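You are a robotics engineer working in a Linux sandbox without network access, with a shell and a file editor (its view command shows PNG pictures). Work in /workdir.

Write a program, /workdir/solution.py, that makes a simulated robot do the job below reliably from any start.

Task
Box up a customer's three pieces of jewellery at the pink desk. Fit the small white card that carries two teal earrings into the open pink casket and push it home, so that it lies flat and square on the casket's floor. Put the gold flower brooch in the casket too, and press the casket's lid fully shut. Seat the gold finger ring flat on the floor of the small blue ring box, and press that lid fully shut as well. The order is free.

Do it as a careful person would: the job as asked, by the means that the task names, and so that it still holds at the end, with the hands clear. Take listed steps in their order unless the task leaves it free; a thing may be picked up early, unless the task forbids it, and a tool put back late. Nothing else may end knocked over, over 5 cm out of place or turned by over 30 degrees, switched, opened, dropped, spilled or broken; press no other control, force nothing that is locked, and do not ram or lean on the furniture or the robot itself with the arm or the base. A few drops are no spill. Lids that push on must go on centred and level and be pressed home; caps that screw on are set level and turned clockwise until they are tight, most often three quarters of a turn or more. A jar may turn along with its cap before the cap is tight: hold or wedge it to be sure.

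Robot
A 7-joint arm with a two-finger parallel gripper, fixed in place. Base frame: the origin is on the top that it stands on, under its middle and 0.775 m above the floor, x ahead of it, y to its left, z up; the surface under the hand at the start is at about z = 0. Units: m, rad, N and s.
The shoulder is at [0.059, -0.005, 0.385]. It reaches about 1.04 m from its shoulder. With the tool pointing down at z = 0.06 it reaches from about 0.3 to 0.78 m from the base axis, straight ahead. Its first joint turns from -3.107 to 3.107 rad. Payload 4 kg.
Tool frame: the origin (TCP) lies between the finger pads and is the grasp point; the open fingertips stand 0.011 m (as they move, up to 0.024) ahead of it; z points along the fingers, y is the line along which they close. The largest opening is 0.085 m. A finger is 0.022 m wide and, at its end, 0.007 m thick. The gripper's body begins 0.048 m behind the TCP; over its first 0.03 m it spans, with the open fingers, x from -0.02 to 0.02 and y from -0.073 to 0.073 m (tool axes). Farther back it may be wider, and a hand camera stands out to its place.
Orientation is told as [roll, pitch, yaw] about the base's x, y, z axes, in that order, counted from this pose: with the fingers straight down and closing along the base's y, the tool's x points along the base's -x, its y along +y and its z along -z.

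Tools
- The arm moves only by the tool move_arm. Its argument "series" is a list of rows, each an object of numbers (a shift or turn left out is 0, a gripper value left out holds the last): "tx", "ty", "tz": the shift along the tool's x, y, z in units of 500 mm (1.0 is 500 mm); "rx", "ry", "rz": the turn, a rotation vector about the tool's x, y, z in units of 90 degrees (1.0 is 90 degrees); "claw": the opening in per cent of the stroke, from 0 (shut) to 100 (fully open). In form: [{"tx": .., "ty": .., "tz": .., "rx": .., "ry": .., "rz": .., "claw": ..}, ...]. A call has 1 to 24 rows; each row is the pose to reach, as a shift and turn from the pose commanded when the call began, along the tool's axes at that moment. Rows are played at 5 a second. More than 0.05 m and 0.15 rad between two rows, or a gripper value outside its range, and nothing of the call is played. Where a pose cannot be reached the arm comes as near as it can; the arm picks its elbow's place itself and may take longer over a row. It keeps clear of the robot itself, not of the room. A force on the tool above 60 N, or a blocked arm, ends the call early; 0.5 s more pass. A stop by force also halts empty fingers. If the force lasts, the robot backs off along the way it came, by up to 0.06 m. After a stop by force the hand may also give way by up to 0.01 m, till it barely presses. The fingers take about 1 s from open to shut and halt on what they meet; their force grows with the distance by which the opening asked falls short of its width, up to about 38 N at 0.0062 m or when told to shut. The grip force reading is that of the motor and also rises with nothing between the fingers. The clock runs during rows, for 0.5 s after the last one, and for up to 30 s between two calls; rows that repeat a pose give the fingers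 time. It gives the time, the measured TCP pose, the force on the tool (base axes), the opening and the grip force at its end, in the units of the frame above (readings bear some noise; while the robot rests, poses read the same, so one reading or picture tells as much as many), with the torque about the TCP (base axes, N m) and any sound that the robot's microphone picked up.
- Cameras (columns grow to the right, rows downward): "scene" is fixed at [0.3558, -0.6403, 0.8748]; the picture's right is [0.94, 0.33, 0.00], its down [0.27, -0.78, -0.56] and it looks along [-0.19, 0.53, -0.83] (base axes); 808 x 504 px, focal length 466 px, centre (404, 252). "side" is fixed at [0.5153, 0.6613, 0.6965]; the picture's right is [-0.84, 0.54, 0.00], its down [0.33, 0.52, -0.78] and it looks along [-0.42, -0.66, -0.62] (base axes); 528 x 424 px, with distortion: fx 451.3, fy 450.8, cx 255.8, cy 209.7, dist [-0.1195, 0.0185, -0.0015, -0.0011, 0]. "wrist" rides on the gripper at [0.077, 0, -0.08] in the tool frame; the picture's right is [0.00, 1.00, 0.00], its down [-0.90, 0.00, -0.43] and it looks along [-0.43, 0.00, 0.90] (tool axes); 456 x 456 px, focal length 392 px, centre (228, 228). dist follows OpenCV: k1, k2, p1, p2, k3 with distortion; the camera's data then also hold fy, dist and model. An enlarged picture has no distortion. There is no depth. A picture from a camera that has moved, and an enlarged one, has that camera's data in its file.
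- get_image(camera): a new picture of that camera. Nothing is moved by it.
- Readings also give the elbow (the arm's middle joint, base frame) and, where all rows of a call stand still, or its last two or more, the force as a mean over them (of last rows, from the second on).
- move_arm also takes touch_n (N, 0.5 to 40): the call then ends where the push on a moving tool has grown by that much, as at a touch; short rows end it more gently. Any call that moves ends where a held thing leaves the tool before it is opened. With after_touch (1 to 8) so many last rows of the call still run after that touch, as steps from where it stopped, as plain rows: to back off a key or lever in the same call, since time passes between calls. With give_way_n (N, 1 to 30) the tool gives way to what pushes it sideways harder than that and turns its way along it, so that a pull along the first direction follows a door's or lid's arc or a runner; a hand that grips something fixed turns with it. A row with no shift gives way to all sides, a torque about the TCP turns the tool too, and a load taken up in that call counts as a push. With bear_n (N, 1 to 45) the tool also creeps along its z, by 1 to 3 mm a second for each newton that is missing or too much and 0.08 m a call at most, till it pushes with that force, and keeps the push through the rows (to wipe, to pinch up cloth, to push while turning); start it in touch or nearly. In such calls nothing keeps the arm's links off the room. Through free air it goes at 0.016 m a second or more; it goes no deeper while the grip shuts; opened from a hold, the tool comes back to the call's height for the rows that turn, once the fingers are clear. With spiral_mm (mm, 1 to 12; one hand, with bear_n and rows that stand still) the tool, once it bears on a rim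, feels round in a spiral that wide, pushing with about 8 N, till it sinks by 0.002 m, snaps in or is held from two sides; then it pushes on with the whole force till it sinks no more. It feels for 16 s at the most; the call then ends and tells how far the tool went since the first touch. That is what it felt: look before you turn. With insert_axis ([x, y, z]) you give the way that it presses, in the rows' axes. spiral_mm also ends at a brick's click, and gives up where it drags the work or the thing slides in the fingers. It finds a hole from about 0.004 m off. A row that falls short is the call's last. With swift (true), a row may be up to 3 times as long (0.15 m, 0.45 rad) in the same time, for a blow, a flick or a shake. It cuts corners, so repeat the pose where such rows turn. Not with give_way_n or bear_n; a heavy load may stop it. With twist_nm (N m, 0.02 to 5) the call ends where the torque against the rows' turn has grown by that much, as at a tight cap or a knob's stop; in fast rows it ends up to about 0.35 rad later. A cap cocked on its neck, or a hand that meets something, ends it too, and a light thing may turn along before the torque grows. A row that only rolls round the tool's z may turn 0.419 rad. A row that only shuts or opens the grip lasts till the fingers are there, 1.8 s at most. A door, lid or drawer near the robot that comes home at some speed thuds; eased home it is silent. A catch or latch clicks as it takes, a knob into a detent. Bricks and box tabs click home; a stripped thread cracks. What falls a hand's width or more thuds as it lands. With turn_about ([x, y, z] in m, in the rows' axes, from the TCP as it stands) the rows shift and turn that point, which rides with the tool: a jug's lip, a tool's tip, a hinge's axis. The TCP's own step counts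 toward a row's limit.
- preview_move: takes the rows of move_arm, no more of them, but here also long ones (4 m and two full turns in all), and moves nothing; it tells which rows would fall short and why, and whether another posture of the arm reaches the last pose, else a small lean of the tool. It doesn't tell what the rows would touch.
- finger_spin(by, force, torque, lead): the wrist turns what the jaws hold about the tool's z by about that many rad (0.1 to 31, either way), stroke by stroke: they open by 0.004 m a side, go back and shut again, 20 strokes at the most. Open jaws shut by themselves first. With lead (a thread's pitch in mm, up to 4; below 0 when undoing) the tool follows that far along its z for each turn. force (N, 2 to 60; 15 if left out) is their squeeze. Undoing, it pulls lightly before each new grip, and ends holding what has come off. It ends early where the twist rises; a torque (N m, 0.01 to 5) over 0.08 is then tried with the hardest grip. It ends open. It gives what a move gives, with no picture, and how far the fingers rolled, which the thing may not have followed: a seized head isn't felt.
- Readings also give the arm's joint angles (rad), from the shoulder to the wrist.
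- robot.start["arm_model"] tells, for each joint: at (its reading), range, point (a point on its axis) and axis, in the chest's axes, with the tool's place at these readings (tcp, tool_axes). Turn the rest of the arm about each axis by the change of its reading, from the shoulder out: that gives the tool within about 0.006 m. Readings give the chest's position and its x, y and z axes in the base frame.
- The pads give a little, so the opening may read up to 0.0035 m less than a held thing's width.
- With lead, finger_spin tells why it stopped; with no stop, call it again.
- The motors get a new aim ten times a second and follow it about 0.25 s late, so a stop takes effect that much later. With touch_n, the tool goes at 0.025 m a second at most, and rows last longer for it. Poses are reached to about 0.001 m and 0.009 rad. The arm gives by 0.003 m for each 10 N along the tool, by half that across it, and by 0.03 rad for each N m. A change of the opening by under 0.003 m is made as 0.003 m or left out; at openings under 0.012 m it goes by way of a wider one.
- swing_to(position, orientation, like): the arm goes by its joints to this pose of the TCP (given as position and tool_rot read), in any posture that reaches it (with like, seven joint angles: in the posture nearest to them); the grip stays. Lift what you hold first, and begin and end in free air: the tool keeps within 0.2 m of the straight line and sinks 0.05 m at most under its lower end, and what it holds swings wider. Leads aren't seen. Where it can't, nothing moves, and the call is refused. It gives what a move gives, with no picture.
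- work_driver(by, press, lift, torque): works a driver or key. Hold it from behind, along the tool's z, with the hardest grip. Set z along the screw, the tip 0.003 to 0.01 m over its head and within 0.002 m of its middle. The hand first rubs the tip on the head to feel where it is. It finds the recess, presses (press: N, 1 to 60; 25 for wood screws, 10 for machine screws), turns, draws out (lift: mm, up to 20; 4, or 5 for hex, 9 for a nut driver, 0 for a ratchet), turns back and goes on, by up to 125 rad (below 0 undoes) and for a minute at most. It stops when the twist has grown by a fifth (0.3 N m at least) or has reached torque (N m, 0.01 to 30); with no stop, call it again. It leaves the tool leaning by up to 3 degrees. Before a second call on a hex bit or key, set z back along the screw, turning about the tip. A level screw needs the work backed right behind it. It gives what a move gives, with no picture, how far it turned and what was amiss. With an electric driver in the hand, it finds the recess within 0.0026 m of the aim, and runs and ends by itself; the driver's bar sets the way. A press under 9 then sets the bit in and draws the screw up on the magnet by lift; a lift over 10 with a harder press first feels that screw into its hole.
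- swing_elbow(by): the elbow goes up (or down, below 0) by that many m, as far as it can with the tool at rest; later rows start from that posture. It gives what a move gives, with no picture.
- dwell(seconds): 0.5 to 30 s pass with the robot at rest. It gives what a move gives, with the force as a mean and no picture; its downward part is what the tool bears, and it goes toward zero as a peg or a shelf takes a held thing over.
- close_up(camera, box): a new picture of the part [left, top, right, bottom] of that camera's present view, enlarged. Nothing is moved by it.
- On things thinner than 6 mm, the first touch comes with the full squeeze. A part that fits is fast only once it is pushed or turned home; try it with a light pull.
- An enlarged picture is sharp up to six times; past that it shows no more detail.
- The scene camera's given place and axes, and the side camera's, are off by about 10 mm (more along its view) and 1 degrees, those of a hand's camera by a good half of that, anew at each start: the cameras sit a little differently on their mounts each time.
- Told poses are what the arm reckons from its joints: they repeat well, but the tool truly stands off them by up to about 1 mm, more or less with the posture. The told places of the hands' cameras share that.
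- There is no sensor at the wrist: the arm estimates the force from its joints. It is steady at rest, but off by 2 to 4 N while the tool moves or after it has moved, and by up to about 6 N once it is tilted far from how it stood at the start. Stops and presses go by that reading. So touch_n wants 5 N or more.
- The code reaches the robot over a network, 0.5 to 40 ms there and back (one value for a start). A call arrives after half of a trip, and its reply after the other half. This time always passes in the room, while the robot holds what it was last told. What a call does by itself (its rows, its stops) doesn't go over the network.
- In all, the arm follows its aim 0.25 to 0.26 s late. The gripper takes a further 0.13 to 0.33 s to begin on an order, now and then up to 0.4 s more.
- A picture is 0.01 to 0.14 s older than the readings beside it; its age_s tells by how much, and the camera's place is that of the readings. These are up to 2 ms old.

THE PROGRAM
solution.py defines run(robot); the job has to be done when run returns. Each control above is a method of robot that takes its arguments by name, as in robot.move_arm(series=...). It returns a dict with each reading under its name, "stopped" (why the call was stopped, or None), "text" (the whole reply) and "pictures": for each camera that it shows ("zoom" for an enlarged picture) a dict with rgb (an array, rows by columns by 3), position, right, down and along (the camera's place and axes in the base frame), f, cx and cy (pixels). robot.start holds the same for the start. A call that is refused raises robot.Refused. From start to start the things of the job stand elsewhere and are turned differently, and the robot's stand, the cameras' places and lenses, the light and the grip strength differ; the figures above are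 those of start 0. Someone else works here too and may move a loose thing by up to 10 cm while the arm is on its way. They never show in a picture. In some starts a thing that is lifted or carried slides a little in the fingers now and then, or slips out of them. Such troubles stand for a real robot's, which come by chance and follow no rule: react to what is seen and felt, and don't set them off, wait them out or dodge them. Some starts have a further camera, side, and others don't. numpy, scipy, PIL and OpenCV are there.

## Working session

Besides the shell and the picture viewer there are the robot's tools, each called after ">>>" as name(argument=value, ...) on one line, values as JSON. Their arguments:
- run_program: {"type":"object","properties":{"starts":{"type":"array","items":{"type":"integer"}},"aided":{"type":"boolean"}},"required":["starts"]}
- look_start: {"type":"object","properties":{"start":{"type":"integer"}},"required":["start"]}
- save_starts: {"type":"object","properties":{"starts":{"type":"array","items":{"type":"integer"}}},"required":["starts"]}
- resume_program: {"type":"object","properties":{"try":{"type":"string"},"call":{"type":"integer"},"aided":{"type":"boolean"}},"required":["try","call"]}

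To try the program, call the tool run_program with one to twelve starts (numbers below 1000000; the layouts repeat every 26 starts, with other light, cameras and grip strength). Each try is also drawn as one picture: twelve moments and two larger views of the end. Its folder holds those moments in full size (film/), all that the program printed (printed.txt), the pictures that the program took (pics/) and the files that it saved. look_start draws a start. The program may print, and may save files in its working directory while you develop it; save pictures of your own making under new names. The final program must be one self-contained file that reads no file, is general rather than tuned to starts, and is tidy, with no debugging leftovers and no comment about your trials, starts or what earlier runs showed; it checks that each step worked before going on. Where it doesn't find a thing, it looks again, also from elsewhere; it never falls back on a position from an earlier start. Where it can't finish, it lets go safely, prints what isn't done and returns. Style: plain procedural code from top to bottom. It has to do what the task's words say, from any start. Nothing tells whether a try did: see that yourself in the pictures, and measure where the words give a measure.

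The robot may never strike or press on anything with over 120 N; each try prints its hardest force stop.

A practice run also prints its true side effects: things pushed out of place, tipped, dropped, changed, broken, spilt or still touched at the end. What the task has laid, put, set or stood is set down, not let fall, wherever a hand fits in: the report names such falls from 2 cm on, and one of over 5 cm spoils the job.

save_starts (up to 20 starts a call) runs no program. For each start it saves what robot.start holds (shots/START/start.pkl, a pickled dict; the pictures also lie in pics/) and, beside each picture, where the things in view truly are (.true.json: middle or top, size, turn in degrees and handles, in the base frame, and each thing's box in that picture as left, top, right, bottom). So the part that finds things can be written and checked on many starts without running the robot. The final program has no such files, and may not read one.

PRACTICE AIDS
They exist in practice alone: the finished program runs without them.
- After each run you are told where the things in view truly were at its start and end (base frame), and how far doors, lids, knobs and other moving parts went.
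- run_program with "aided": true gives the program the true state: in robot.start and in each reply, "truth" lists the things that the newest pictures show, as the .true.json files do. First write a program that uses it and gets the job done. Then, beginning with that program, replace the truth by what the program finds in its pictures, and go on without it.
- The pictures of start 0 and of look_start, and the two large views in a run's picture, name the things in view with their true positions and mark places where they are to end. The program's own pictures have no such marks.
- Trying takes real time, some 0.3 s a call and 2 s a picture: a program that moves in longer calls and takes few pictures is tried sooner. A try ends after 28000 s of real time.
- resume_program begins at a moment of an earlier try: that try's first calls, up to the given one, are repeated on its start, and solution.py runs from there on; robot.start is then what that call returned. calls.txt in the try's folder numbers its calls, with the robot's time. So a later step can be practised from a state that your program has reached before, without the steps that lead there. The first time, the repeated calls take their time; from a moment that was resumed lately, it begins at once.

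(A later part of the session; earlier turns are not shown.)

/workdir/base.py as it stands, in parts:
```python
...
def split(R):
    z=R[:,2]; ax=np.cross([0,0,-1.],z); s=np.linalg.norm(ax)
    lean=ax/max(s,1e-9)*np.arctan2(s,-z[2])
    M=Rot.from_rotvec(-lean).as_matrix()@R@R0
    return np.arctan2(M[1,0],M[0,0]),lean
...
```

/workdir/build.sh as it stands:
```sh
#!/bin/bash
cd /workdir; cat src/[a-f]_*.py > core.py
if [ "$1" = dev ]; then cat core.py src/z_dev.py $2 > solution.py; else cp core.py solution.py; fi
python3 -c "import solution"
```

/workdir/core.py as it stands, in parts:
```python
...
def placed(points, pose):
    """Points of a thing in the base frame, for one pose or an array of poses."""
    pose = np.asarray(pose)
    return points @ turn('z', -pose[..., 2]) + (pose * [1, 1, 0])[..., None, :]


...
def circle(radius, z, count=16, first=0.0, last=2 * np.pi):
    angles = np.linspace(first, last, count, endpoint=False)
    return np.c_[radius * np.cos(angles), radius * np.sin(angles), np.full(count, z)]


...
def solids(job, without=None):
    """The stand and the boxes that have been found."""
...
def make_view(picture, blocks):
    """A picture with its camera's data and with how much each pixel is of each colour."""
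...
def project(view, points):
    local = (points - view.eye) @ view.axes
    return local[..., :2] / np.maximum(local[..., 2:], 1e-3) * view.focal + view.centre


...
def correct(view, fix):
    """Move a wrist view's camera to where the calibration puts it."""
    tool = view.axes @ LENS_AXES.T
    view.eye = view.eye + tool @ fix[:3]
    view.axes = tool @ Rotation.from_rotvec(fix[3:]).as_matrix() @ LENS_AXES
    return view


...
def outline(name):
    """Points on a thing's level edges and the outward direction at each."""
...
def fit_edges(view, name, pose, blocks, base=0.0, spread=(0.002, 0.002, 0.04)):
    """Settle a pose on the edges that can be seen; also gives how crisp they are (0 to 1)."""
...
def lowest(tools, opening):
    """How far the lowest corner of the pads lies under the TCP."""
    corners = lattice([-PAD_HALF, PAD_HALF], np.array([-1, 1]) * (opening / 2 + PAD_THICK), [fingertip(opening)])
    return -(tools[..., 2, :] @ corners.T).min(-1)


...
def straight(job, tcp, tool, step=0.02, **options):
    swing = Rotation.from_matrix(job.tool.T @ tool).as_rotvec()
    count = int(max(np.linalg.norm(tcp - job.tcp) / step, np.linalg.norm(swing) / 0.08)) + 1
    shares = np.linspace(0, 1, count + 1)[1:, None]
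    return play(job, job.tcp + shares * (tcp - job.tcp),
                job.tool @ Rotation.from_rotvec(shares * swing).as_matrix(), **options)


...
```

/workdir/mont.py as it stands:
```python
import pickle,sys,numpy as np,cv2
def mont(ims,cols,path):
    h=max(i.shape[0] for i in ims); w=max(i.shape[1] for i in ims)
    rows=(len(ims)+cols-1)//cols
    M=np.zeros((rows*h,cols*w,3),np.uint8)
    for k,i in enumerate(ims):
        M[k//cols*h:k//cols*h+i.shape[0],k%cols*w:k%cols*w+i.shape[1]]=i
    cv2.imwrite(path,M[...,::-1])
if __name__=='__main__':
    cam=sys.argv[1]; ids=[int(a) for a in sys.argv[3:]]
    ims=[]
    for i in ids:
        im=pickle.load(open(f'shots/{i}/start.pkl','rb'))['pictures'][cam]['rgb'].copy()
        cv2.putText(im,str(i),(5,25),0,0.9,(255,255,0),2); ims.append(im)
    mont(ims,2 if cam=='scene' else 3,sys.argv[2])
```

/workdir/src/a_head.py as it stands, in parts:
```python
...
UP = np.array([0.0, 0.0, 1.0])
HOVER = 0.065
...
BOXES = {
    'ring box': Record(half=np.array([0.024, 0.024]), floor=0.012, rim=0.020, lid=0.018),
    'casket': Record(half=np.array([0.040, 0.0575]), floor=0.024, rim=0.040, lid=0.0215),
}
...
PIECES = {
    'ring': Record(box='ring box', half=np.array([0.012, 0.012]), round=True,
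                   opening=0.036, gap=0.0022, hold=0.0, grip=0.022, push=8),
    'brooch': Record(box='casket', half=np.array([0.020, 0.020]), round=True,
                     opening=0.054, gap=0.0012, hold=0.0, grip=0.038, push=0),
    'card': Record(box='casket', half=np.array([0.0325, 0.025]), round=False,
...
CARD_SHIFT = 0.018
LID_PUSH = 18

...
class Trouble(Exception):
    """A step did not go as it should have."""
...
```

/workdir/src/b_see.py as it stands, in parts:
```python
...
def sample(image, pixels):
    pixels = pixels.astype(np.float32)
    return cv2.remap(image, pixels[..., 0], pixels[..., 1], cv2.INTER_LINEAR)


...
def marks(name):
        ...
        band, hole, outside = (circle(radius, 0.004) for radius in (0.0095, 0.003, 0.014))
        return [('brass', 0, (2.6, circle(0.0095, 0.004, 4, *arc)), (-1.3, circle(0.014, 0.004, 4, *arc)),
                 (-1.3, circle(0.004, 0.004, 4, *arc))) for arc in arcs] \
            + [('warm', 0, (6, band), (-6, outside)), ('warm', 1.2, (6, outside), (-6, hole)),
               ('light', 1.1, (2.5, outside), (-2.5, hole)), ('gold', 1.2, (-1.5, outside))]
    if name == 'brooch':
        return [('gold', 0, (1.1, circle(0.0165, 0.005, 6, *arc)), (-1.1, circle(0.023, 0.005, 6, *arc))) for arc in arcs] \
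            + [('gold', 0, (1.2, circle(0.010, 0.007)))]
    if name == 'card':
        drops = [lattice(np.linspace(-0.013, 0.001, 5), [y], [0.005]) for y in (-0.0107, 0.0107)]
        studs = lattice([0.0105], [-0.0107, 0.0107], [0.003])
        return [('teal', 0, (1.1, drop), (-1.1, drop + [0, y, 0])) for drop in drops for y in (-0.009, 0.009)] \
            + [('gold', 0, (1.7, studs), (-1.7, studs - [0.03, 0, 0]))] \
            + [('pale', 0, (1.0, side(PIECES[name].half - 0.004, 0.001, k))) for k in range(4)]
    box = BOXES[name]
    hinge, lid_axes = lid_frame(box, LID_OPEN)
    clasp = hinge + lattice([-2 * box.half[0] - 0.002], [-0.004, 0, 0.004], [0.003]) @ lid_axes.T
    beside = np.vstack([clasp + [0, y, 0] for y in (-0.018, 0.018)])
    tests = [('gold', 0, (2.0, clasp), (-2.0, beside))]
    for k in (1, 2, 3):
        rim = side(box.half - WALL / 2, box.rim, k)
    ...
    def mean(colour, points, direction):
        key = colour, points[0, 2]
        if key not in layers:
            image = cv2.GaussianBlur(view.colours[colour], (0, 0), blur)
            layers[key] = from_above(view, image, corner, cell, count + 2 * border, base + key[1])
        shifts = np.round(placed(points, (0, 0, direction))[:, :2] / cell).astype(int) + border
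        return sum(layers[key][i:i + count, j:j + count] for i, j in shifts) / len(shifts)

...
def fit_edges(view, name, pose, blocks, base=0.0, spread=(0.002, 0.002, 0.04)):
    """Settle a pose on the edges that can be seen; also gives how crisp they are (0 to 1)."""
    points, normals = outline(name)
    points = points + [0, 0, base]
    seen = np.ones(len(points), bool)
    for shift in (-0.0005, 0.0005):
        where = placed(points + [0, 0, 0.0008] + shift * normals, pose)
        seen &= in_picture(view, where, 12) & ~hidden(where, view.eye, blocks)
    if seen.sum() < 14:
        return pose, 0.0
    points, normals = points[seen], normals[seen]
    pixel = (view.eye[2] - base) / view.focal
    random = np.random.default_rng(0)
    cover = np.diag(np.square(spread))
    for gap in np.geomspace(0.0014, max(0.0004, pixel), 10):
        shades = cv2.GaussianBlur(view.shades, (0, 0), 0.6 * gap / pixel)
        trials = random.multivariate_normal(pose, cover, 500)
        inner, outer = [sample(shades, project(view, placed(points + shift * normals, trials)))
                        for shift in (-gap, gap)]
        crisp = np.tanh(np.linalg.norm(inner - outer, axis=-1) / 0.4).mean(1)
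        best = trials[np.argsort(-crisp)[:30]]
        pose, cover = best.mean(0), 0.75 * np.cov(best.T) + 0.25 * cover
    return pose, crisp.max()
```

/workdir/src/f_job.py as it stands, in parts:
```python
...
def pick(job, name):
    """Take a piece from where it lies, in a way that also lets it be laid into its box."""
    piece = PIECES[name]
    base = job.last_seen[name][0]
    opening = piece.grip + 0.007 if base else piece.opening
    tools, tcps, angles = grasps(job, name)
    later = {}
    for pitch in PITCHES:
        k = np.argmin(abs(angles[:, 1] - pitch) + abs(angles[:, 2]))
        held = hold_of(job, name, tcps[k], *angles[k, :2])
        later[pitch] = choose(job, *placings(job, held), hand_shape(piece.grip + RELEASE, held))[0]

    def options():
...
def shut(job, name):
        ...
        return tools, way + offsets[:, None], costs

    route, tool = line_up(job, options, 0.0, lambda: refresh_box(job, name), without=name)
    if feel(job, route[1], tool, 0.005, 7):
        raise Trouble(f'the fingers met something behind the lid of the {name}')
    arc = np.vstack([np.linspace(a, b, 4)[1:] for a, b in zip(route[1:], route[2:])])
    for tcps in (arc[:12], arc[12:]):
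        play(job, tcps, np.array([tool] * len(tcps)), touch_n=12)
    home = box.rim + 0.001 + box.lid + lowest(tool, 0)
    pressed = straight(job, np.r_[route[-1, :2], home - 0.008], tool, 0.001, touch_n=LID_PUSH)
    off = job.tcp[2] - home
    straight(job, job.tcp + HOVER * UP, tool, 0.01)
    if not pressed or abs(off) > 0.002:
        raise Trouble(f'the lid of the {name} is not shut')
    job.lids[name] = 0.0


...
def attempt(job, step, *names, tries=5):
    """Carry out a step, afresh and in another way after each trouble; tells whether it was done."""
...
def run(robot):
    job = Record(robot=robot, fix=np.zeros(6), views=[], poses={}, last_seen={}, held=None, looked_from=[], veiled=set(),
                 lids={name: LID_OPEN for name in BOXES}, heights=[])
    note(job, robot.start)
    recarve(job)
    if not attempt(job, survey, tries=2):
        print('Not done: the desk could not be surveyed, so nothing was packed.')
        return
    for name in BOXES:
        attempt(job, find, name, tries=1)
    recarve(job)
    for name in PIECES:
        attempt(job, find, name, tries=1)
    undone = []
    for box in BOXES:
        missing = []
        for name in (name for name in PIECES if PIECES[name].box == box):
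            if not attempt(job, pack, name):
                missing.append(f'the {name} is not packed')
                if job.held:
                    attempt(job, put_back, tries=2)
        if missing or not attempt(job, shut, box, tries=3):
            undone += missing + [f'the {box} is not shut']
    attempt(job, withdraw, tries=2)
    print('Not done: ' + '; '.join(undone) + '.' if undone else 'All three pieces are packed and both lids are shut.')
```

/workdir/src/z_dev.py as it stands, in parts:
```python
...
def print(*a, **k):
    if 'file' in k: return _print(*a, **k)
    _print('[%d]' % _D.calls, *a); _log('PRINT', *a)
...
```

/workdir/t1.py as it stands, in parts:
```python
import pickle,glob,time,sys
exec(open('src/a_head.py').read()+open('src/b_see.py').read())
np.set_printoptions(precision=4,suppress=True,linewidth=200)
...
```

```bash
cd /workdir; sed -n '/>> pick ring/,/ 79 115.5/p' runs/009_start10/log.txt | cut -c1-230; echo ......; sed -n '/>> pick brooch/,$p' runs/009_start10/log.txt | cut -c1-230
```

```text
 40  51.7 >> pick ring
 40  51.7   choose 2.03 own 2.02 crowd [0. 0.] head -20 pitch 10 roll -0 r 0.257 az -54 tw 34
 41  53.1     move 2  [ 0.2412 -0.2279  0.2054] w 0.0705 F [ 1.1 -0.7 -0.2] q [-1.24  0.27 -0.26  2.42 -0.13  0.32  0.77]  
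 42  55.2     move 8  [ 0.2511 -0.2223  0.0917] w 0.0705 F [-0.6 -0.3  0.8] q [-1.1   0.7  -0.18  2.51 -0.09 -0.2   0.71]  
 43  56.5     move 1  [ 0.2506 -0.2227  0.0922] w 0.0365 F [-0.5  0.3 -0.2] q [-1.11  0.7  -0.18  2.51 -0.09 -0.19  0.71]  
 44  56.5   scan ring score 1.99 [ 0.2635 -0.2267  0.    ] err [  0.5  -0.7 168. ] z0.003
 45  57.2     move 1  [ 0.2537 -0.2231  0.0922] w 0.0365 F [-1.7  0.8 -1.3] q [-1.08  0.7  -0.17  2.5  -0.1  -0.2   0.71]  
 46  60.4     move 13 {'touch_n': 8} [ 0.2628 -0.2262  0.0322] w 0.0365 F [0. 1. 0.] q [-1.06  0.92 -0.16  2.47 -0.08 -0.39  0.7 ]  
 47  63.1     move 12 {'touch_n': 6} [ 0.263  -0.2264  0.0246] w 0.0365 F [-0.2  0.4  1.6] q [-1.08  0.96 -0.17  2.46 -0.06 -0.42  0.7 ] stopped in row 11: the force on the tool changed by as much as was ask 
 48  63.9     move 1  [ 0.2643 -0.2264  0.0282] w 0.0365 F [0.9 1.7 1.8] q [-1.07  0.94 -0.16  2.46 -0.07 -0.39  0.7 ]  
 49  65.0     move 1  [ 0.2642 -0.2267  0.0283] w 0.0239 F [0.2 1.5 1.9] q [-1.07  0.94 -0.16  2.46 -0.07 -0.39  0.7 ]  
 50  66.9     move 7  [ 0.2529 -0.2228  0.0912] w 0.0239 F [-0.4  0.6 -2.7] q [-1.1   0.7  -0.18  2.5  -0.06 -0.19  0.68]  
 50  66.9 >> place ring
 50  66.9   choose 4.49 own 0.60 crowd [0.   0.65] head -45 pitch 10 roll -0 r 0.340 az -27 tw -18
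 51  68.2     move 4  [ 0.246  -0.2233  0.1519] w 0.0239 F [-0.9  0.7 -1. ] q [-1.16  0.46 -0.22  2.48 -0.05  0.06  0.67]  
 52  71.2     move 12  [ 0.3963 -0.1852  0.1506] w 0.0239 F [-1.5 -0.7  1.2] q [-0.28  0.54  0.25  2.23 -0.34  0.23  0.03]  
 53  72.3     move 3  [ 0.4018 -0.1917  0.1054] w 0.0239 F [-0.8  0.7  0.7] q [-0.38  0.67  0.13  2.22 -0.36  0.09  0.06]  
 54  72.3   edges ring box crisp 0.85 moved [-1.  -2.6 -0.2] err [-2.  -2.8  0.3] z0.012
 55  73.1     move 1  [ 0.401  -0.1938  0.106 ] w 0.0239 F [-0.5  0.7 -0.6] q [-0.38  0.67  0.14  2.22 -0.37  0.09  0.06]  
 56  76.6     move 15 {'touch_n': 7} [ 0.4009 -0.1936  0.0461] w 0.0239 F [-0.5  0.   1.2] q [-0.46  0.84  0.02  2.22 -0.36 -0.09  0.06]  
 57  79.0     move 11 {'touch_n': 6} [ 0.4015 -0.1937  0.0403] w 0.0239 F [-0.5  0.2  2.1] q [-0.47  0.86  0.02  2.21 -0.36 -0.11  0.06] stopped in row 10: the force on the tool changed by as much as was ask 
 58  80.1     dwel 0 {'seconds': 0.6} [ 0.4014 -0.1936  0.0403] w 0.0239 F [-0.5  0.4  2. ] q [-0.47  0.86  0.02  2.21 -0.36 -0.11  0.06]  
 59  81.5     move 13 {'touch_n': 8} [ 0.4009 -0.1936  0.0401] w 0.0239 F [-1.   0.5  2. ] q [-0.47  0.86  0.02  2.21 -0.36 -0.11  0.05] stopped in row 5: the force on the tool changed by as much as was aske 
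 60  82.6     dwel 0 {'seconds': 0.6} [ 0.4011 -0.1935  0.0401] w 0.0239 F [-0.8  0.6  1.8] q [-0.47  0.86  0.02  2.21 -0.36 -0.11  0.05]  
 61  83.7     move 1  [ 0.4011 -0.1935  0.0401] w 0.0276 F [-0.7  0.8  1.4] q [-0.47  0.86  0.02  2.21 -0.36 -0.11  0.05]  
 62  86.0     move 9  [ 0.4019 -0.1938  0.105 ] w 0.0276 F [-2.2 -1.  -1.5] q [-0.38  0.67  0.13  2.22 -0.36  0.09  0.05]  
 62  86.0 >> lies_well ring
 63  86.0   scan ring score 1.85 [ 0.3991 -0.1954  0.    ] err [   0.1   -0.4 -166. ] z0.015
 64  86.0   edges ring box crisp 0.85 moved [-2.4 -2.4 -0.3] err [-2.3 -3.2  0.1] z0.012
 64  86.0 >> shut ring box
 64  86.0   choose 5.08 own 2.47 crowd [0.38 0.38 0.   0.   0.   0.   0.   0.   0.   0.   0.  ] head 106 pitch -5 roll -15 r 0.317 az -38 tw 143
 65  88.4     move 4  [ 0.3871 -0.1784  0.2205] w 0.0276 F [ 0.5  1.7 -0.4] q [-0.13  0.35  0.42  2.2  -0.21  0.46 -0.09]  
 66  93.5     move 23  [ 0.4249 -0.2488  0.2199] w 0.0276 F [-1.6  1.6 -0.4] q [-1.12  0.51 -0.55  2.02  0.26  0.46  2.28]  
 67  95.0     move 5  [ 0.4448 -0.2483  0.1431] w 0.0276 F [-1.4  1.   0. ] q [-0.96  0.68 -0.4   2.04  0.35  0.25  2.19]  
 68  96.3     move 1  [ 0.4447 -0.2481  0.1443] w 0.0 F [-1.6  1.5 -0.8] q [-0.97  0.68 -0.4   2.04  0.35  0.26  2.19]  
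 69  96.3   edges ring box crisp 0.76 moved [1.  2.  0.8] err [-1.3 -1.1  0.8] z0.012
 70  97.1     move 1  [ 0.4471 -0.2466  0.144 ] w 0.0 F [-2.5  0.7  0.4] q [-0.96  0.68 -0.4   2.03  0.35  0.26  2.2 ]  
 71 100.2     move 13 {'touch_n': 7} [ 0.4475 -0.2467  0.0785] w 0.0 F [-1.5  0.4  0.1] q [-0.88  0.83 -0.27  2.05  0.41  0.07  2.17]  
 72 103.1     move 12 {'touch_n': 12} [ 0.4204 -0.2208  0.0879] w 0.0 F [ 0.7  0.4 -0.5] q [-0.84  0.77 -0.24  2.18  0.41 -0.02  2.15]  
 73 106.6     move 15 {'touch_n': 12} [ 0.3953 -0.1965  0.0694] w 0.0 F [-1.   1.   0.9] q [-0.74  0.8  -0.12  2.29  0.39 -0.18  2.14]  
 74 109.8     move 13 {'touch_n': 18} [ 0.3956 -0.1962  0.0623] w 0.0 F [-2.1  1.4 12.6] q [-0.78  0.83 -0.15  2.29  0.3  -0.2   2.25]  
 75 111.7     move 7  [ 0.3959 -0.196   0.1225] w 0.0 F [-0.1  1.5 -1.6] q [-0.86  0.65 -0.27  2.28  0.32  0.    2.2 ]  
 75 111.7 PRINT shut: the lid of the ring box is not shut
 75 111.7 >> back_off
 75 111.7 >> shut ring box
 75 111.7   choose 3.92 own 2.47 crowd [0.04 0.04 0.   0.   0.   0.   0.   0.   0.   0.   0.01] head 107 pitch -5 roll -15 r 0.317 az -38 tw 144
 76 113.3     move 2  [ 0.3785 -0.1956  0.184 ] w 0.0 F [ 0.2  0.7 -0.4] q [-1.07  0.48 -0.49  2.28  0.3   0.21  2.22]  
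 77 114.4     move 3  [ 0.4363 -0.2452  0.1821] w 0.0 F [-1.   0.6  0. ] q [-1.04  0.59 -0.48  2.04  0.32  0.35  2.22]  
 78 115.5     move 3  [ 0.4476 -0.2465  0.1442] w 0.0 F [-1.2 -0.4 -0.5] q [-0.96  0.68 -0.4   2.04  0.36  0.26  2.19]  
 79 115.5   edges ring box crisp 0.55 moved [ 1.3 -8.  -0.5] err [ 0.  -9.2  0.3] z0.012
......
285 462.6 >> pick brooch
285 462.6   choose 0.15 own 0.14 crowd [0. 0.] head 140 pitch 5 roll -0 r 0.301 az 33 tw 107
286 465.2     move 7  [0.3056 0.1697 0.2209] w 0.0 F [-1.7  0.7  0.5] q [ 0.41  0.31 -0.12  2.22 -0.07  0.65  1.97]  
287 467.5     move 9  [0.2968 0.1769 0.0885] w 0.0 F [-0.7 -1.   2. ] q [ 0.47  0.7  -0.11  2.34 -0.09  0.13  1.97]  
288 469.2     move 1  [0.2977 0.1765 0.0894] w 0.054 F [-1.3 -1.   1.6] q [ 0.46  0.69 -0.11  2.34 -0.08  0.13  1.97]  
289 469.2   scan brooch score 0.94 [0.2949 0.1816 0.    ] err [   0.9    0.6 -134. ] z0.005
290 470.0     move 1  [0.2988 0.1787 0.0891] w 0.054 F [-1.1 -0.7 -0.7] q [ 0.48  0.7  -0.1   2.33 -0.08  0.15  1.96]  
291 473.1     move 13 {'touch_n': 8} [0.2954 0.1818 0.0296] w 0.054 F [-0.1  0.1  3. ] q [ 0.48  0.89 -0.11  2.32 -0.06 -0.04  1.96]  
292 476.2     move 13 {'touch_n': 6} [0.2954 0.1817 0.0208] w 0.054 F [ 0.  -0.2  3.3] q [ 0.48  0.92 -0.11  2.32 -0.06 -0.06  1.95] stopped in row 13: the force on the tool changed by as much as was ask 
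293 476.9     move 1  [0.294  0.1813 0.0244] w 0.054 F [-0.2 -1.1  1.3] q [ 0.49  0.91 -0.1   2.33 -0.06 -0.07  1.95]  
294 478.7     move 1  [0.2936 0.1818 0.0249] w 0.0395 F [0.2 0.4 3.6] q [ 0.49  0.91 -0.1   2.33 -0.06 -0.07  1.95]  
295 480.6     move 7  [0.2999 0.178  0.0897] w 0.0395 F [-0.3  1.6 -0.3] q [ 0.45  0.7  -0.12  2.33 -0.04  0.15  1.93]  
295 480.6 >> place brooch
295 480.6   choose 0.09 own 0.00 crowd [0. 0.] head 235 pitch 5 roll -0 r 0.252 az -18 tw -106
296 482.3     move 5  [0.3052 0.1727 0.1648] w 0.0395 F [ 0.4  0.1 -1.4] q [ 0.42  0.46 -0.14  2.28 -0.06  0.43  1.95]  
297 487.6     move 24  [0.3275 0.0962 0.1637] w 0.0395 F [-0.8  2.2  0.8] q [ 0.49  0.44  0.24  2.34 -0.34  0.43  1.24]  
298 492.9     move 24  [0.3296 0.0184 0.1651] w 0.0395 F [0.7 0.  0.6] q [ 0.55  0.46  0.62  2.4  -0.61  0.46  0.52]  
299 498.2     move 24  [ 0.3092 -0.0555  0.1645] w 0.0395 F [1.4 1.3 0.4] q [ 0.58  0.57  1.02  2.45 -0.87  0.56 -0.19]  
300 501.9     move 16  [ 0.2872 -0.0977  0.1644] w 0.0395 F [-0.1  2.  -0.8] q [ 0.55  0.68  1.24  2.48 -1.    0.67 -0.68]  
301 503.3     move 4  [ 0.2834 -0.103   0.1139] w 0.0395 F [ 0.3  0.9 -0.2] q [ 0.36  0.8   1.    2.52 -1.36  0.57 -0.39]  
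302 503.3   edges casket crisp 0.75 moved [ 0.8 -0.2  0.2] err [-0.5  0.7  0.5] z0.024
303 504.1     move 1  [ 0.2853 -0.1009  0.1139] w 0.0395 F [-0.3 -0.4 -1.9] q [ 0.36  0.79  1.    2.52 -1.35  0.57 -0.38]  
304 507.7     move 15 {'touch_n': 7} [ 0.2839 -0.1022  0.0552] w 0.0395 F [-0.9  0.   0.1] q [ 0.3   1.03  0.89  2.52 -1.76  0.66 -0.07]  
305 509.8     move 12 {'touch_n': 6} [ 0.285  -0.1023  0.0494] w 0.0395 F [-1.3  0.6  0.8] q [ 0.3   1.05  0.89  2.52 -1.79  0.67 -0.05] stopped in row 8: the force on the tool changed by as much as was aske 
306 510.9     dwel 0 {'seconds': 0.6} [ 0.2848 -0.1022  0.0494] w 0.0395 F [-1.4  0.7  0.8] q [ 0.3   1.05  0.89  2.52 -1.79  0.67 -0.05]  
307 512.0     move 1  [ 0.2848 -0.1023  0.0494] w 0.0435 F [-1.2  0.6  0.4] q [ 0.29  1.05  0.89  2.52 -1.79  0.68 -0.04]  
308 514.5     move 9  [ 0.2846 -0.1025  0.114 ] w 0.0435 F [-0.5  0.4 -2.8] q [ 0.35  0.79  1.    2.52 -1.36  0.57 -0.38]  
308 514.5 >> lies_well brooch
309 514.5   scan brooch score 1.02 [ 0.2846 -0.1029  0.    ] err [ -0.4   0.1 131. ] z0.029
310 514.5   edges casket crisp 0.68 moved [ 0.4  0.4 -0.2] err [-0.1  1.1  0.3] z0.024
310 514.5 >> nudge_brooch
310 514.5   choose 0.42 own 0.02 crowd [0.   0.07 0.   0.  ] head 225 pitch 5 roll -0 r 0.249 az -18 tw -117
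311 515.4     move 1  [ 0.2855 -0.101   0.1366] w 0.0435 F [-1.4 -0.1 -0.8] q [ 0.42  0.72  1.08  2.5  -1.18  0.59 -0.53]  
312 517.0     move 2  [ 0.3112 -0.1228  0.1355] w 0.0435 F [-0.7  0.2 -0.6] q [ 0.4   0.8   1.12  2.39 -1.11  0.69 -0.77]  
313 518.0     move 2  [ 0.3102 -0.1257  0.1152] w 0.0435 F [-1.2  2.3  0.9] q [ 0.33  0.84  1.04  2.4  -1.22  0.66 -0.68]  
314 519.5     move 1  [ 0.31   -0.1257  0.1159] w 0.0 F [-1.3  1.3  0.5] q [ 0.33  0.84  1.04  2.4  -1.21  0.66 -0.68]  
315 519.5   scan brooch score 1.00 [ 0.2838 -0.1017  0.    ] err [ -1.2   1.3 131. ] z0.029
316 519.5   edges casket crisp 0.75 moved [-0.5 -0.4  0.3] err [-0.6  0.7  0.5] z0.024
317 520.3     move 1  [ 0.3102 -0.1243  0.1159] w 0.0 F [-0.3  0.5  1.1] q [ 0.35  0.84  1.04  2.4  -1.21  0.66 -0.69]  
318 524.2     move 17 {'touch_n': 7} [ 0.3092 -0.1234  0.0515] w 0.0 F [-1.6 -0.3  1.4] q [ 0.23  1.01  0.87  2.41 -1.61  0.63 -0.37]  
319 527.7     move 15 {'touch_n': 8} [ 0.2796 -0.0948  0.0519] w 0.0 F [ 1.2 -1.7  2.7] q [ 0.29  1.03  0.87  2.53 -1.79  0.66 -0.22]  
320 528.4     move 1  [ 0.2801 -0.0949  0.0517] w 0.0 F [-0.7 -1.6  3.3] q [ 0.3   1.03  0.86  2.52 -1.76  0.64 -0.26]  
321 530.3     move 7  [ 0.2807 -0.0961  0.1159] w 0.0 F [-1.  -0.8 -0.7] q [ 0.37  0.78  0.99  2.52 -1.32  0.56 -0.6 ]  
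321 530.3 >> lies_well brooch
322 530.3   scan brooch score 1.02 [ 0.2558 -0.0763  0.    ] err [ -1.2   0.7 130. ] z0.029
323 530.3   edges casket crisp 0.63 moved [0.1 0.2 0.3] err [-0.6  0.8  0.8] z0.024
323 530.3 >> pick card
323 530.3   choose 0.01 own 0.00 crowd [0. 0.] head 235 pitch 0 roll -0 r 0.367 az -45 tw -80
324 531.7     move 3  [ 0.2859 -0.0886  0.2198] w 0.0 F [-0.5 -0.4 -1. ] q [ 0.79  0.61  1.55  2.41 -0.72  0.86 -1.07]  
325 533.5     move 6  [ 0.3198 -0.2594  0.2192] w 0.0 F [-0.5  0.5  0.5] q [ 0.01  0.66  1.19  2.06 -0.77  0.96 -0.59]  
326 535.9     move 9  [ 0.3206 -0.2583  0.0913] w 0.0 F [0.7 1.3 1.2] q [-0.19  0.89  0.86  2.16 -1.18  0.69 -0.26]  
327 537.4     move 1  [ 0.3207 -0.2581  0.0912] w 0.0448 F [0.8 1.2 1.4] q [-0.19  0.89  0.86  2.16 -1.19  0.69 -0.26]  
328 537.4   scan card score 1.07 [ 0.3172 -0.2602  4.1015] err [1.2 1.8 0. ] z0.005
328 537.4   edges card crisp 0.81 moved [-1.3 -1.1  0.1] err [-0.   0.7  0.1] z0.005
329 538.2     move 1  [ 0.3205 -0.256   0.0913] w 0.0448 F [ 0.2 -0.1 -0.4] q [-0.19  0.89  0.87  2.15 -1.17  0.7  -0.29]  
330 541.3     move 13 {'touch_n': 8} [ 0.3195 -0.2557  0.0307] w 0.0448 F [-0.3 -0.5  0.5] q [-0.27  1.02  0.72  2.16 -1.43  0.6  -0.08]  
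331 544.0     move 12 {'touch_n': 6} [ 0.3202 -0.2556  0.0234] w 0.0448 F [-0.2 -1.   2. ] q [-0.28  1.03  0.71  2.15 -1.45  0.6  -0.06] stopped in row 11: the force on the tool changed by as much as was ask 
332 544.7     move 1  [ 0.3199 -0.2555  0.0259] w 0.0448 F [-0.4 -0.6 -1.8] q [-0.28  1.03  0.71  2.15 -1.44  0.6  -0.06]  
333 546.0     move 1  [ 0.32   -0.2556  0.0261] w 0.03 F [-0.3 -0.7 -1.4] q [-0.28  1.03  0.71  2.15 -1.44  0.6  -0.06]  
334 547.9     move 7  [ 0.32   -0.2557  0.0912] w 0.03 F [-1.9 -0.7 -1. ] q [-0.2   0.88  0.85  2.16 -1.16  0.68 -0.29]  
334 547.9 >> place card
334 547.9   choose 0.01 own 0.00 crowd [0. 0.] head 226 pitch 0 roll -0 r 0.262 az -24 tw -110
335 550.8     move 11  [ 0.3013 -0.1048  0.1146] w 0.03 F [ 0.8 -1.2 -1.1] q [ 0.19  0.72  0.84  2.48 -1.33  0.52 -0.54]  
336 550.8   edges card crisp 0.88 moved [ 0.3 -0.9  0.4] err [0.7 0.2 0.2] z0.093
337 550.8   edges casket crisp 0.73 moved [ 0.3 -0.3 -0.2] err [-0.3  0.6  0.5] z0.024
338 551.6     move 1  [ 0.3    -0.1058  0.1149] w 0.03 F [ 0.6 -1.1 -1. ] q [ 0.18  0.72  0.84  2.48 -1.33  0.53 -0.53]  
339 555.1     move 15 {'touch_n': 7} [ 0.3    -0.1054  0.0559] w 0.03 F [-0.6  0.6  2.1] q [ 0.13  0.94  0.75  2.49 -1.79  0.6  -0.15]  
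340 557.6     move 11 {'touch_n': 6} [ 0.3006 -0.1052  0.0503] w 0.03 F [-0.3  0.3  2.8] q [ 0.11  0.96  0.74  2.48 -1.79  0.61 -0.14] stopped in row 10: the force on the tool changed by as much as was ask 
341 558.7     dwel 0 {'seconds': 0.6} [ 0.3006 -0.1052  0.0503] w 0.03 F [-0.2  0.3  2.5] q [ 0.11  0.96  0.74  2.48 -1.79  0.61 -0.14]  
342 560.5     move 12 {'touch_n': 15} [ 0.3005 -0.1051  0.0503] w 0.03 F [-0.4  0.3  3.3] q [ 0.11  0.96  0.74  2.48 -1.79  0.61 -0.14] stopped in row 6: the force on the tool changed by as much as was aske 
343 561.6     dwel 0 {'seconds': 0.6} [ 0.3005 -0.1052  0.0503] w 0.03 F [-0.5  0.3  3.1] q [ 0.11  0.96  0.74  2.48 -1.79  0.61 -0.14]  
344 562.7     move 1  [ 0.3005 -0.1052  0.0502] w 0.034 F [-0.6  0.   2.3] q [ 0.11  0.96  0.74  2.48 -1.79  0.61 -0.14]  
345 565.0     move 9  [ 0.3004 -0.1054  0.1148] w 0.034 F [-0.2  0.1 -2. ] q [ 0.17  0.71  0.83  2.48 -1.33  0.52 -0.53]  
345 565.0 >> lies_well card
346 565.0   scan card score 1.07 [ 0.2969 -0.1099  3.927 ] err [0.9 1.1 0. ] z0.029
346 565.0   edges card crisp 0.99 moved [-1.3 -0.9  0.7] err [-0.4  0.2  0.7] z0.029
347 565.0   edges casket crisp 0.66 moved [-0.2  0.2  0.2] err [-0.5  0.7  0.8] z0.024
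347 565.0 >> shut casket
347 565.0   choose 0.07 own 0.06 crowd [0. 0. 0. 0. 0. 0. 0. 0. 0. 0. 0.] head 241 pitch 0 roll -5 r 0.271 az -25 tw -94
348 566.4     move 3  [ 0.2995 -0.105   0.1946] w 0.034 F [-0.5 -1.  -1. ] q [ 0.46  0.5   1.19  2.42 -0.79  0.69 -1.  ]  
349 567.6     move 3  [ 0.3544 -0.0286  0.1931] w 0.034 F [-3.1 -2.2  0.2] q [ 0.64  0.6   1.09  2.24 -0.73  0.85 -1.14]  
350 568.3     move 1  [ 0.3534 -0.0288  0.1858] w 0.034 F [-2.4 -1.4 -0.6] q [ 0.62  0.6   1.06  2.26 -0.76  0.82 -1.1 ]  
351 569.6     move 1  [ 0.3536 -0.0287  0.187 ] w 0.0 F [-2.6 -1.2 -0.4] q [ 0.62  0.6   1.06  2.26 -0.76  0.82 -1.1 ]  
352 569.6   edges casket crisp 0.86 moved [-0.5 -1.1 -0.9] err [-1.  -0.4 -0.1] z0.024
353 570.4     move 1  [ 0.3542 -0.0307  0.1855] w 0.0 F [-2.2 -1.3 -0.8] q [ 0.62  0.61  1.08  2.25 -0.78  0.84 -1.09]  
354 573.5     move 13 {'touch_n': 7} [ 0.3534 -0.0311  0.1211] w 0.0 F [-0.3  0.6  1.7] q [ 0.48  0.76  0.88  2.3  -1.02  0.69 -0.9 ]  
355 576.4     move 12 {'touch_n': 12} [ 0.3174 -0.0669  0.129 ] w 0.0 F [ 0.7  2.  -1. ] q [ 0.35  0.7   0.89  2.38 -1.02  0.64 -0.73]  
356 580.0     move 15 {'touch_n': 12} [ 0.2816 -0.1036  0.0958] w 0.0 F [0.5 0.7 0.8] q [ 0.08  0.78  0.76  2.46 -1.27  0.53 -0.3 ]  
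357 583.7     move 17 {'touch_n': 18} [ 0.2813 -0.1031  0.0865] w 0.0 F [-1.3  1.2  2.9] q [ 0.07  0.8   0.72  2.47 -1.37  0.51 -0.23] stopped in row 16: the force on the tool changed by as much as was ask 
358 585.6     move 7  [ 0.2817 -0.1031  0.151 ] w 0.0 F [-0.3  0.6 -0.5] q [ 0.25  0.62  0.97  2.44 -0.92  0.64 -0.62]  
358 585.6 >> withdraw
359 586.5     move 2  [ 0.2869 -0.1063  0.2207] w 0.0 F [ 0.1  0.  -1.1] q [ 0.48  0.46  1.25  2.34 -0.58  0.82 -0.92]  
360 587.5     move 2  [ 0.2812 -0.1038  0.2794] w 0.0 F [-0.5  0.4 -0.1] q [ 0.77  0.32  1.52  2.26 -0.36  0.99 -1.12]  
360 587.5 PRINT Not done: the ring box is not shut.
360 587.5 real 905s
```

```bash
cd /workdir; cat sv.py; python3 sv.py 3 500 009:26,54,64,69,302,337
```

```text
import sys,pickle,numpy as np,cv2,glob
from mont import mont
# sv.py cols size run:call ...
cols,size=int(sys.argv[1]),int(sys.argv[2]); ims=[]
for a in sys.argv[3:]:
    r,cs=a.split(':'); d=glob.glob('runs/'+r+'*')[0]
    for c in cs.split(','):
        im=cv2.resize(np.asarray(pickle.load(open(d+'/v%03d.pkl'%int(c),'rb'))['pic']['rgb']),(size,size),interpolation=cv2.INTER_AREA)
        cv2.putText(im,r+':'+c,(4,16),0,0.5,(255,255,0),1); ims.append(im)
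mont(ims,cols,'v/a.png')
```

View /workdir/v/a.png

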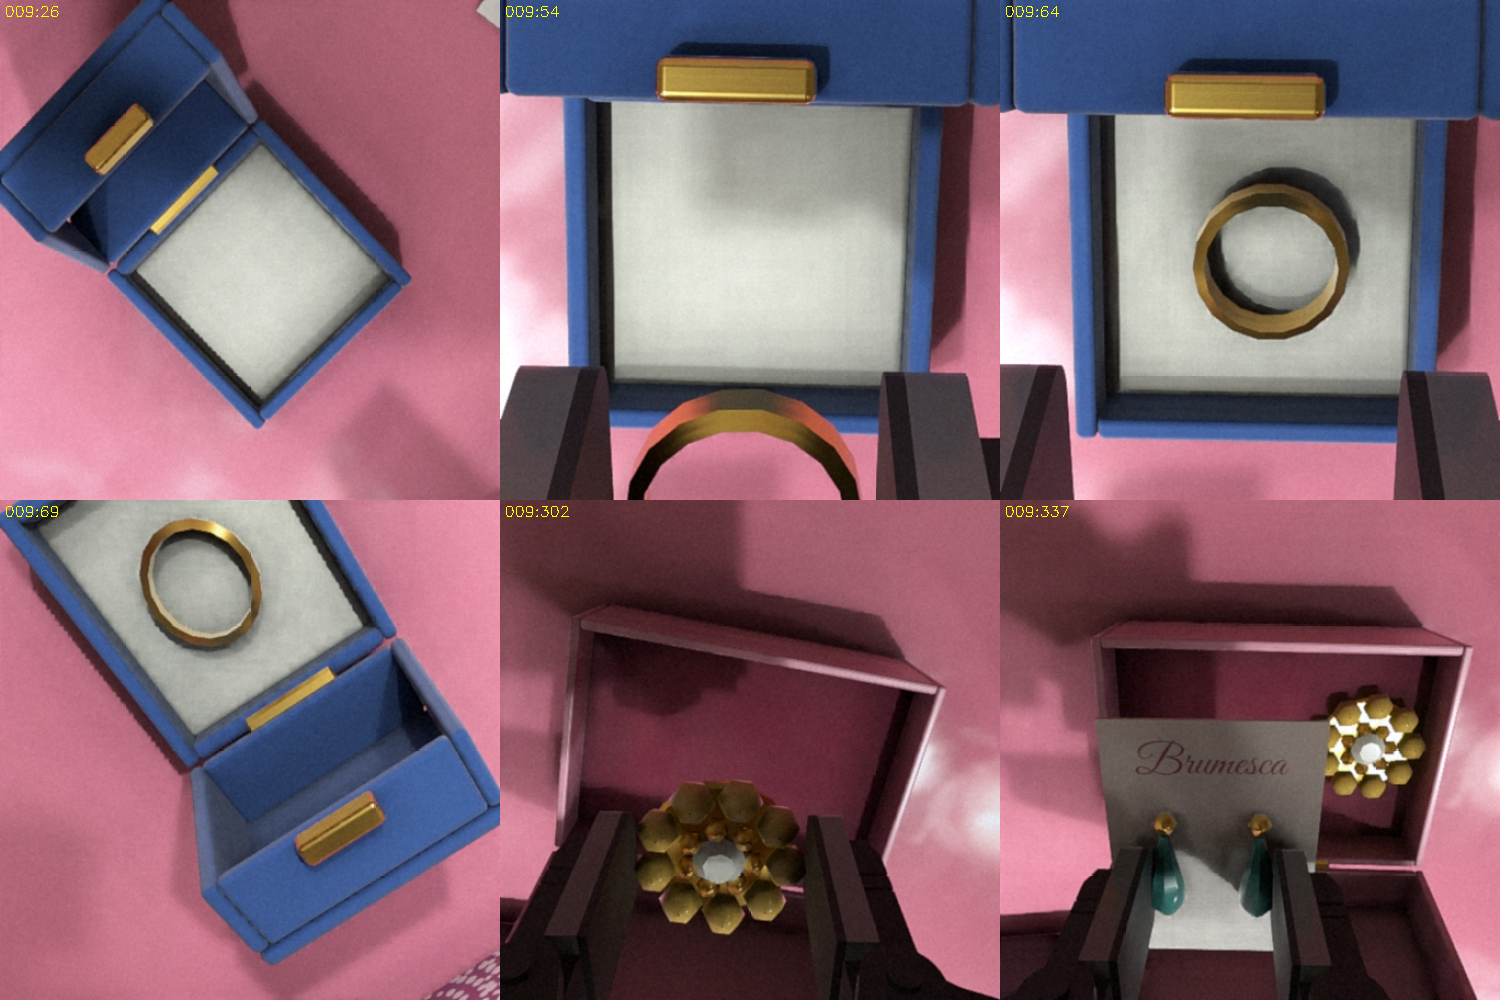

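```bash
cd /workdir; cat > ov.py <<'EOF'
import sys,pickle,numpy as np,cv2,glob
from mont import mont
from core import *
N={'ring': 'finger ring', 'brooch': 'flower brooch', 'card': 'drop earring card', 'casket': 'pink trinket casket', 'ring box': 'blue ring box'}
def load(r,c):
    d=glob.glob('runs/'+r+'*')[0]; v=pickle.load(open(d+'/v%03d.pkl'%int(c),'rb'))
    view=correct(make_view(v['pic'],v['blocks']),v['fix'])
    tr={}
    for t in v['truth'] or []:
        for k,n in N.items():
            if t['name']==n:
                c=t.get('centre',t.get('top')); tr[k]=np.array([c[0],c[1],np.radians(t['yaw']+90)])
    return v,view,tr
if __name__=='__main__':
    ims=[]; name=sys.argv[1]
    for a in sys.argv[2:]:
        r,cs=a.split(':')
        for c in cs.split(','):
            v,view,tr=load(r,c); im=view.rgb.astype(np.uint8).copy(); print(im.shape)
            S=750/im.shape[0]; im=cv2.resize(im,(750,750))
            pose=v['poses'].get(name,tr.get(name)); job=Record(poses=v['poses'],lids=v['lids'])
            f,cr=fit_edges(view,name,pose,view.blocks+solids(job))
            print(c,cr,(f-tr[name])*[1000,1000,57.3] if name in tr else f)
            for p,col in ((tr.get(name),(0,255,0)),(f,(255,0,0))):
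                if p is None: continue
                for q in project(view,placed(outline(name)[0],p)): cv2.circle(im,tuple(((q+.5)*S).astype(int).tolist()),2,col,-1)
            ims.append(im)
    mont(ims,2,'v/a.png')
EOF
python3 ov.py 'ring box' 009:54,26
```

```text
(456, 456, 3)
54 0.8539771 [ -1.98049735  -2.78614426 360.36360509]
(456, 456, 3)
26 0.7417834 [-0.62038483 -0.53856535  0.5503072 ]
```

View /workdir/v/a.png

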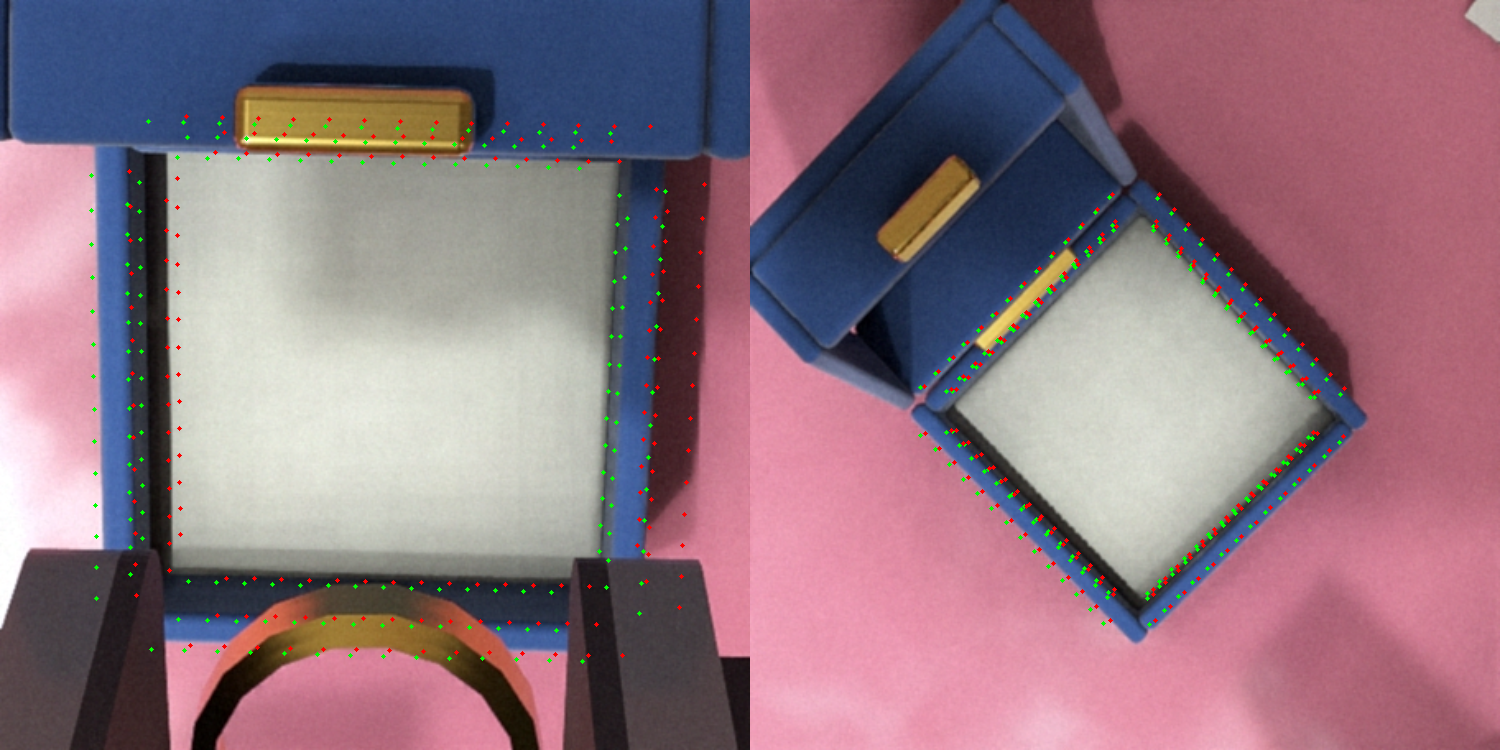

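```bash
cd /workdir; python3 - <<'EOF'
import re
def sub(f,a,b):
    s=open(f).read(); assert s.count(a)==1,(f,a,s.count(a)); open(f,'w').write(s.replace(a,b))
sub('src/b_see.py','''    if name == 'card':
        rectangles = [(PIECES[name].half, 0.001)]
    else:
        box = BOXES[name]
        rectangles''','''    box = BOXES.get(name)
    if name == 'card':
        rectangles = [(PIECES[name].half, 0.001)]
    elif name == 'ring box':
        rectangles = [(box.half, box.rim), (box.half, 0.0)]
    else:
        rectangles''')
sub('src/b_see.py','''    seen = np.ones(len(points), bool)
    for shift''','''    seen = np.ones(len(points), bool)
    image = view.shades
    if name == 'ring box':
        # Only its blue silhouette counts, which shadows don't alter.
        facing = ((view.eye - placed(points, pose)) * placed(normals, pose * [0, 0, 1])).sum(1) > 0
        seen = (facing == (points[:, 2] == 0)) & (normals[:, 0] < 0.5)
        image = view.colours['blue']
    for shift''')
sub('src/b_see.py','''        shades = cv2.GaussianBlur(view.shades, (0, 0), 0.6 * gap / pixel)''','''        blurred = cv2.GaussianBlur(image, (0, 0), 0.6 * gap / pixel)''')
sub('src/b_see.py','''[sample(shades, project''','''[sample(blurred, project''')
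sub('src/b_see.py','''        crisp = np.tanh(np.linalg.norm(inner - outer, axis=-1) / 0.4).mean(1)''','''        contrast = np.linalg.norm(inner - outer, axis=-1) if image.ndim == 3 else inner - outer
        crisp = np.tanh(contrast / 0.4).mean(1)''')
sub('src/f_job.py','''    home = box.rim + 0.001 + box.lid + lowest(tool, 0)
    pressed = straight(job, np.r_[route[-1, :2], home - 0.008], tool, 0.001, touch_n=LID_PUSH)
    off = job.tcp[2] - home
    straight(job, job.tcp + HOVER * UP, tool, 0.01)
    if not pressed or abs(off) > 0.002:
        raise Trouble(f'the lid of the {name} is not shut')
    job.lids[name] = 0.0
''','''    top = box.rim + 0.001 + box.lid
    for force in LID_PUSHES:
        pressed = straight(job, np.r_[route[-1, :2], top + lowest(tool, 0) - 0.015], tool, 0.001, touch_n=force)
        if pressed and -0.005 < job.tcp[2] - lowest(job.tool, 0) - top < 0.0012:
            job.lids[name] = 0.0
            break
    straight(job, job.tcp + HOVER * UP, tool, 0.01)
    if job.lids[name]:
        raise Trouble(f'the lid of the {name} is not shut')
''')
sub('src/a_head.py','LID_PUSH = 18','LID_PUSHES = (18, 30)')
sub('src/f_job.py','piece.grip + 0.007 if base','piece.grip + 0.006 if base')
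sub('src/f_job.py',"attempt(job, shut, box, tries=3)","attempt(job, shut, box, tries=2)")
EOF
./build.sh dev; python3 ov.py 'ring box' 009:54,26,64,69 008:26 2>&1 | grep -v 456; grep 'edges ring box' runs/008*/log.txt | head
```

```text
54 0.89771044 [ -1.56063142   1.1534621  360.4737361 ]
26 0.93335134 [-1.00577275 -0.12939065  0.33119359]
64 0.92546046 [-5.79060184e-02 -1.22479316e+00  3.60453472e+02]
69 0.88241595 [-2.61219686e-01  1.14094998e+00  3.60157806e+02]
26 0.0 [0. 0. 0.]
 29  37.7   edges ring box crisp 0.80 moved [-0.2 -0.5  0.4] err [-0.9 -0.   0.4] z0.012
 58  80.1   edges ring box crisp 0.86 moved [-0.9 -2.2 -0.1] err [-1.8 -2.3  0.3] z0.012
```

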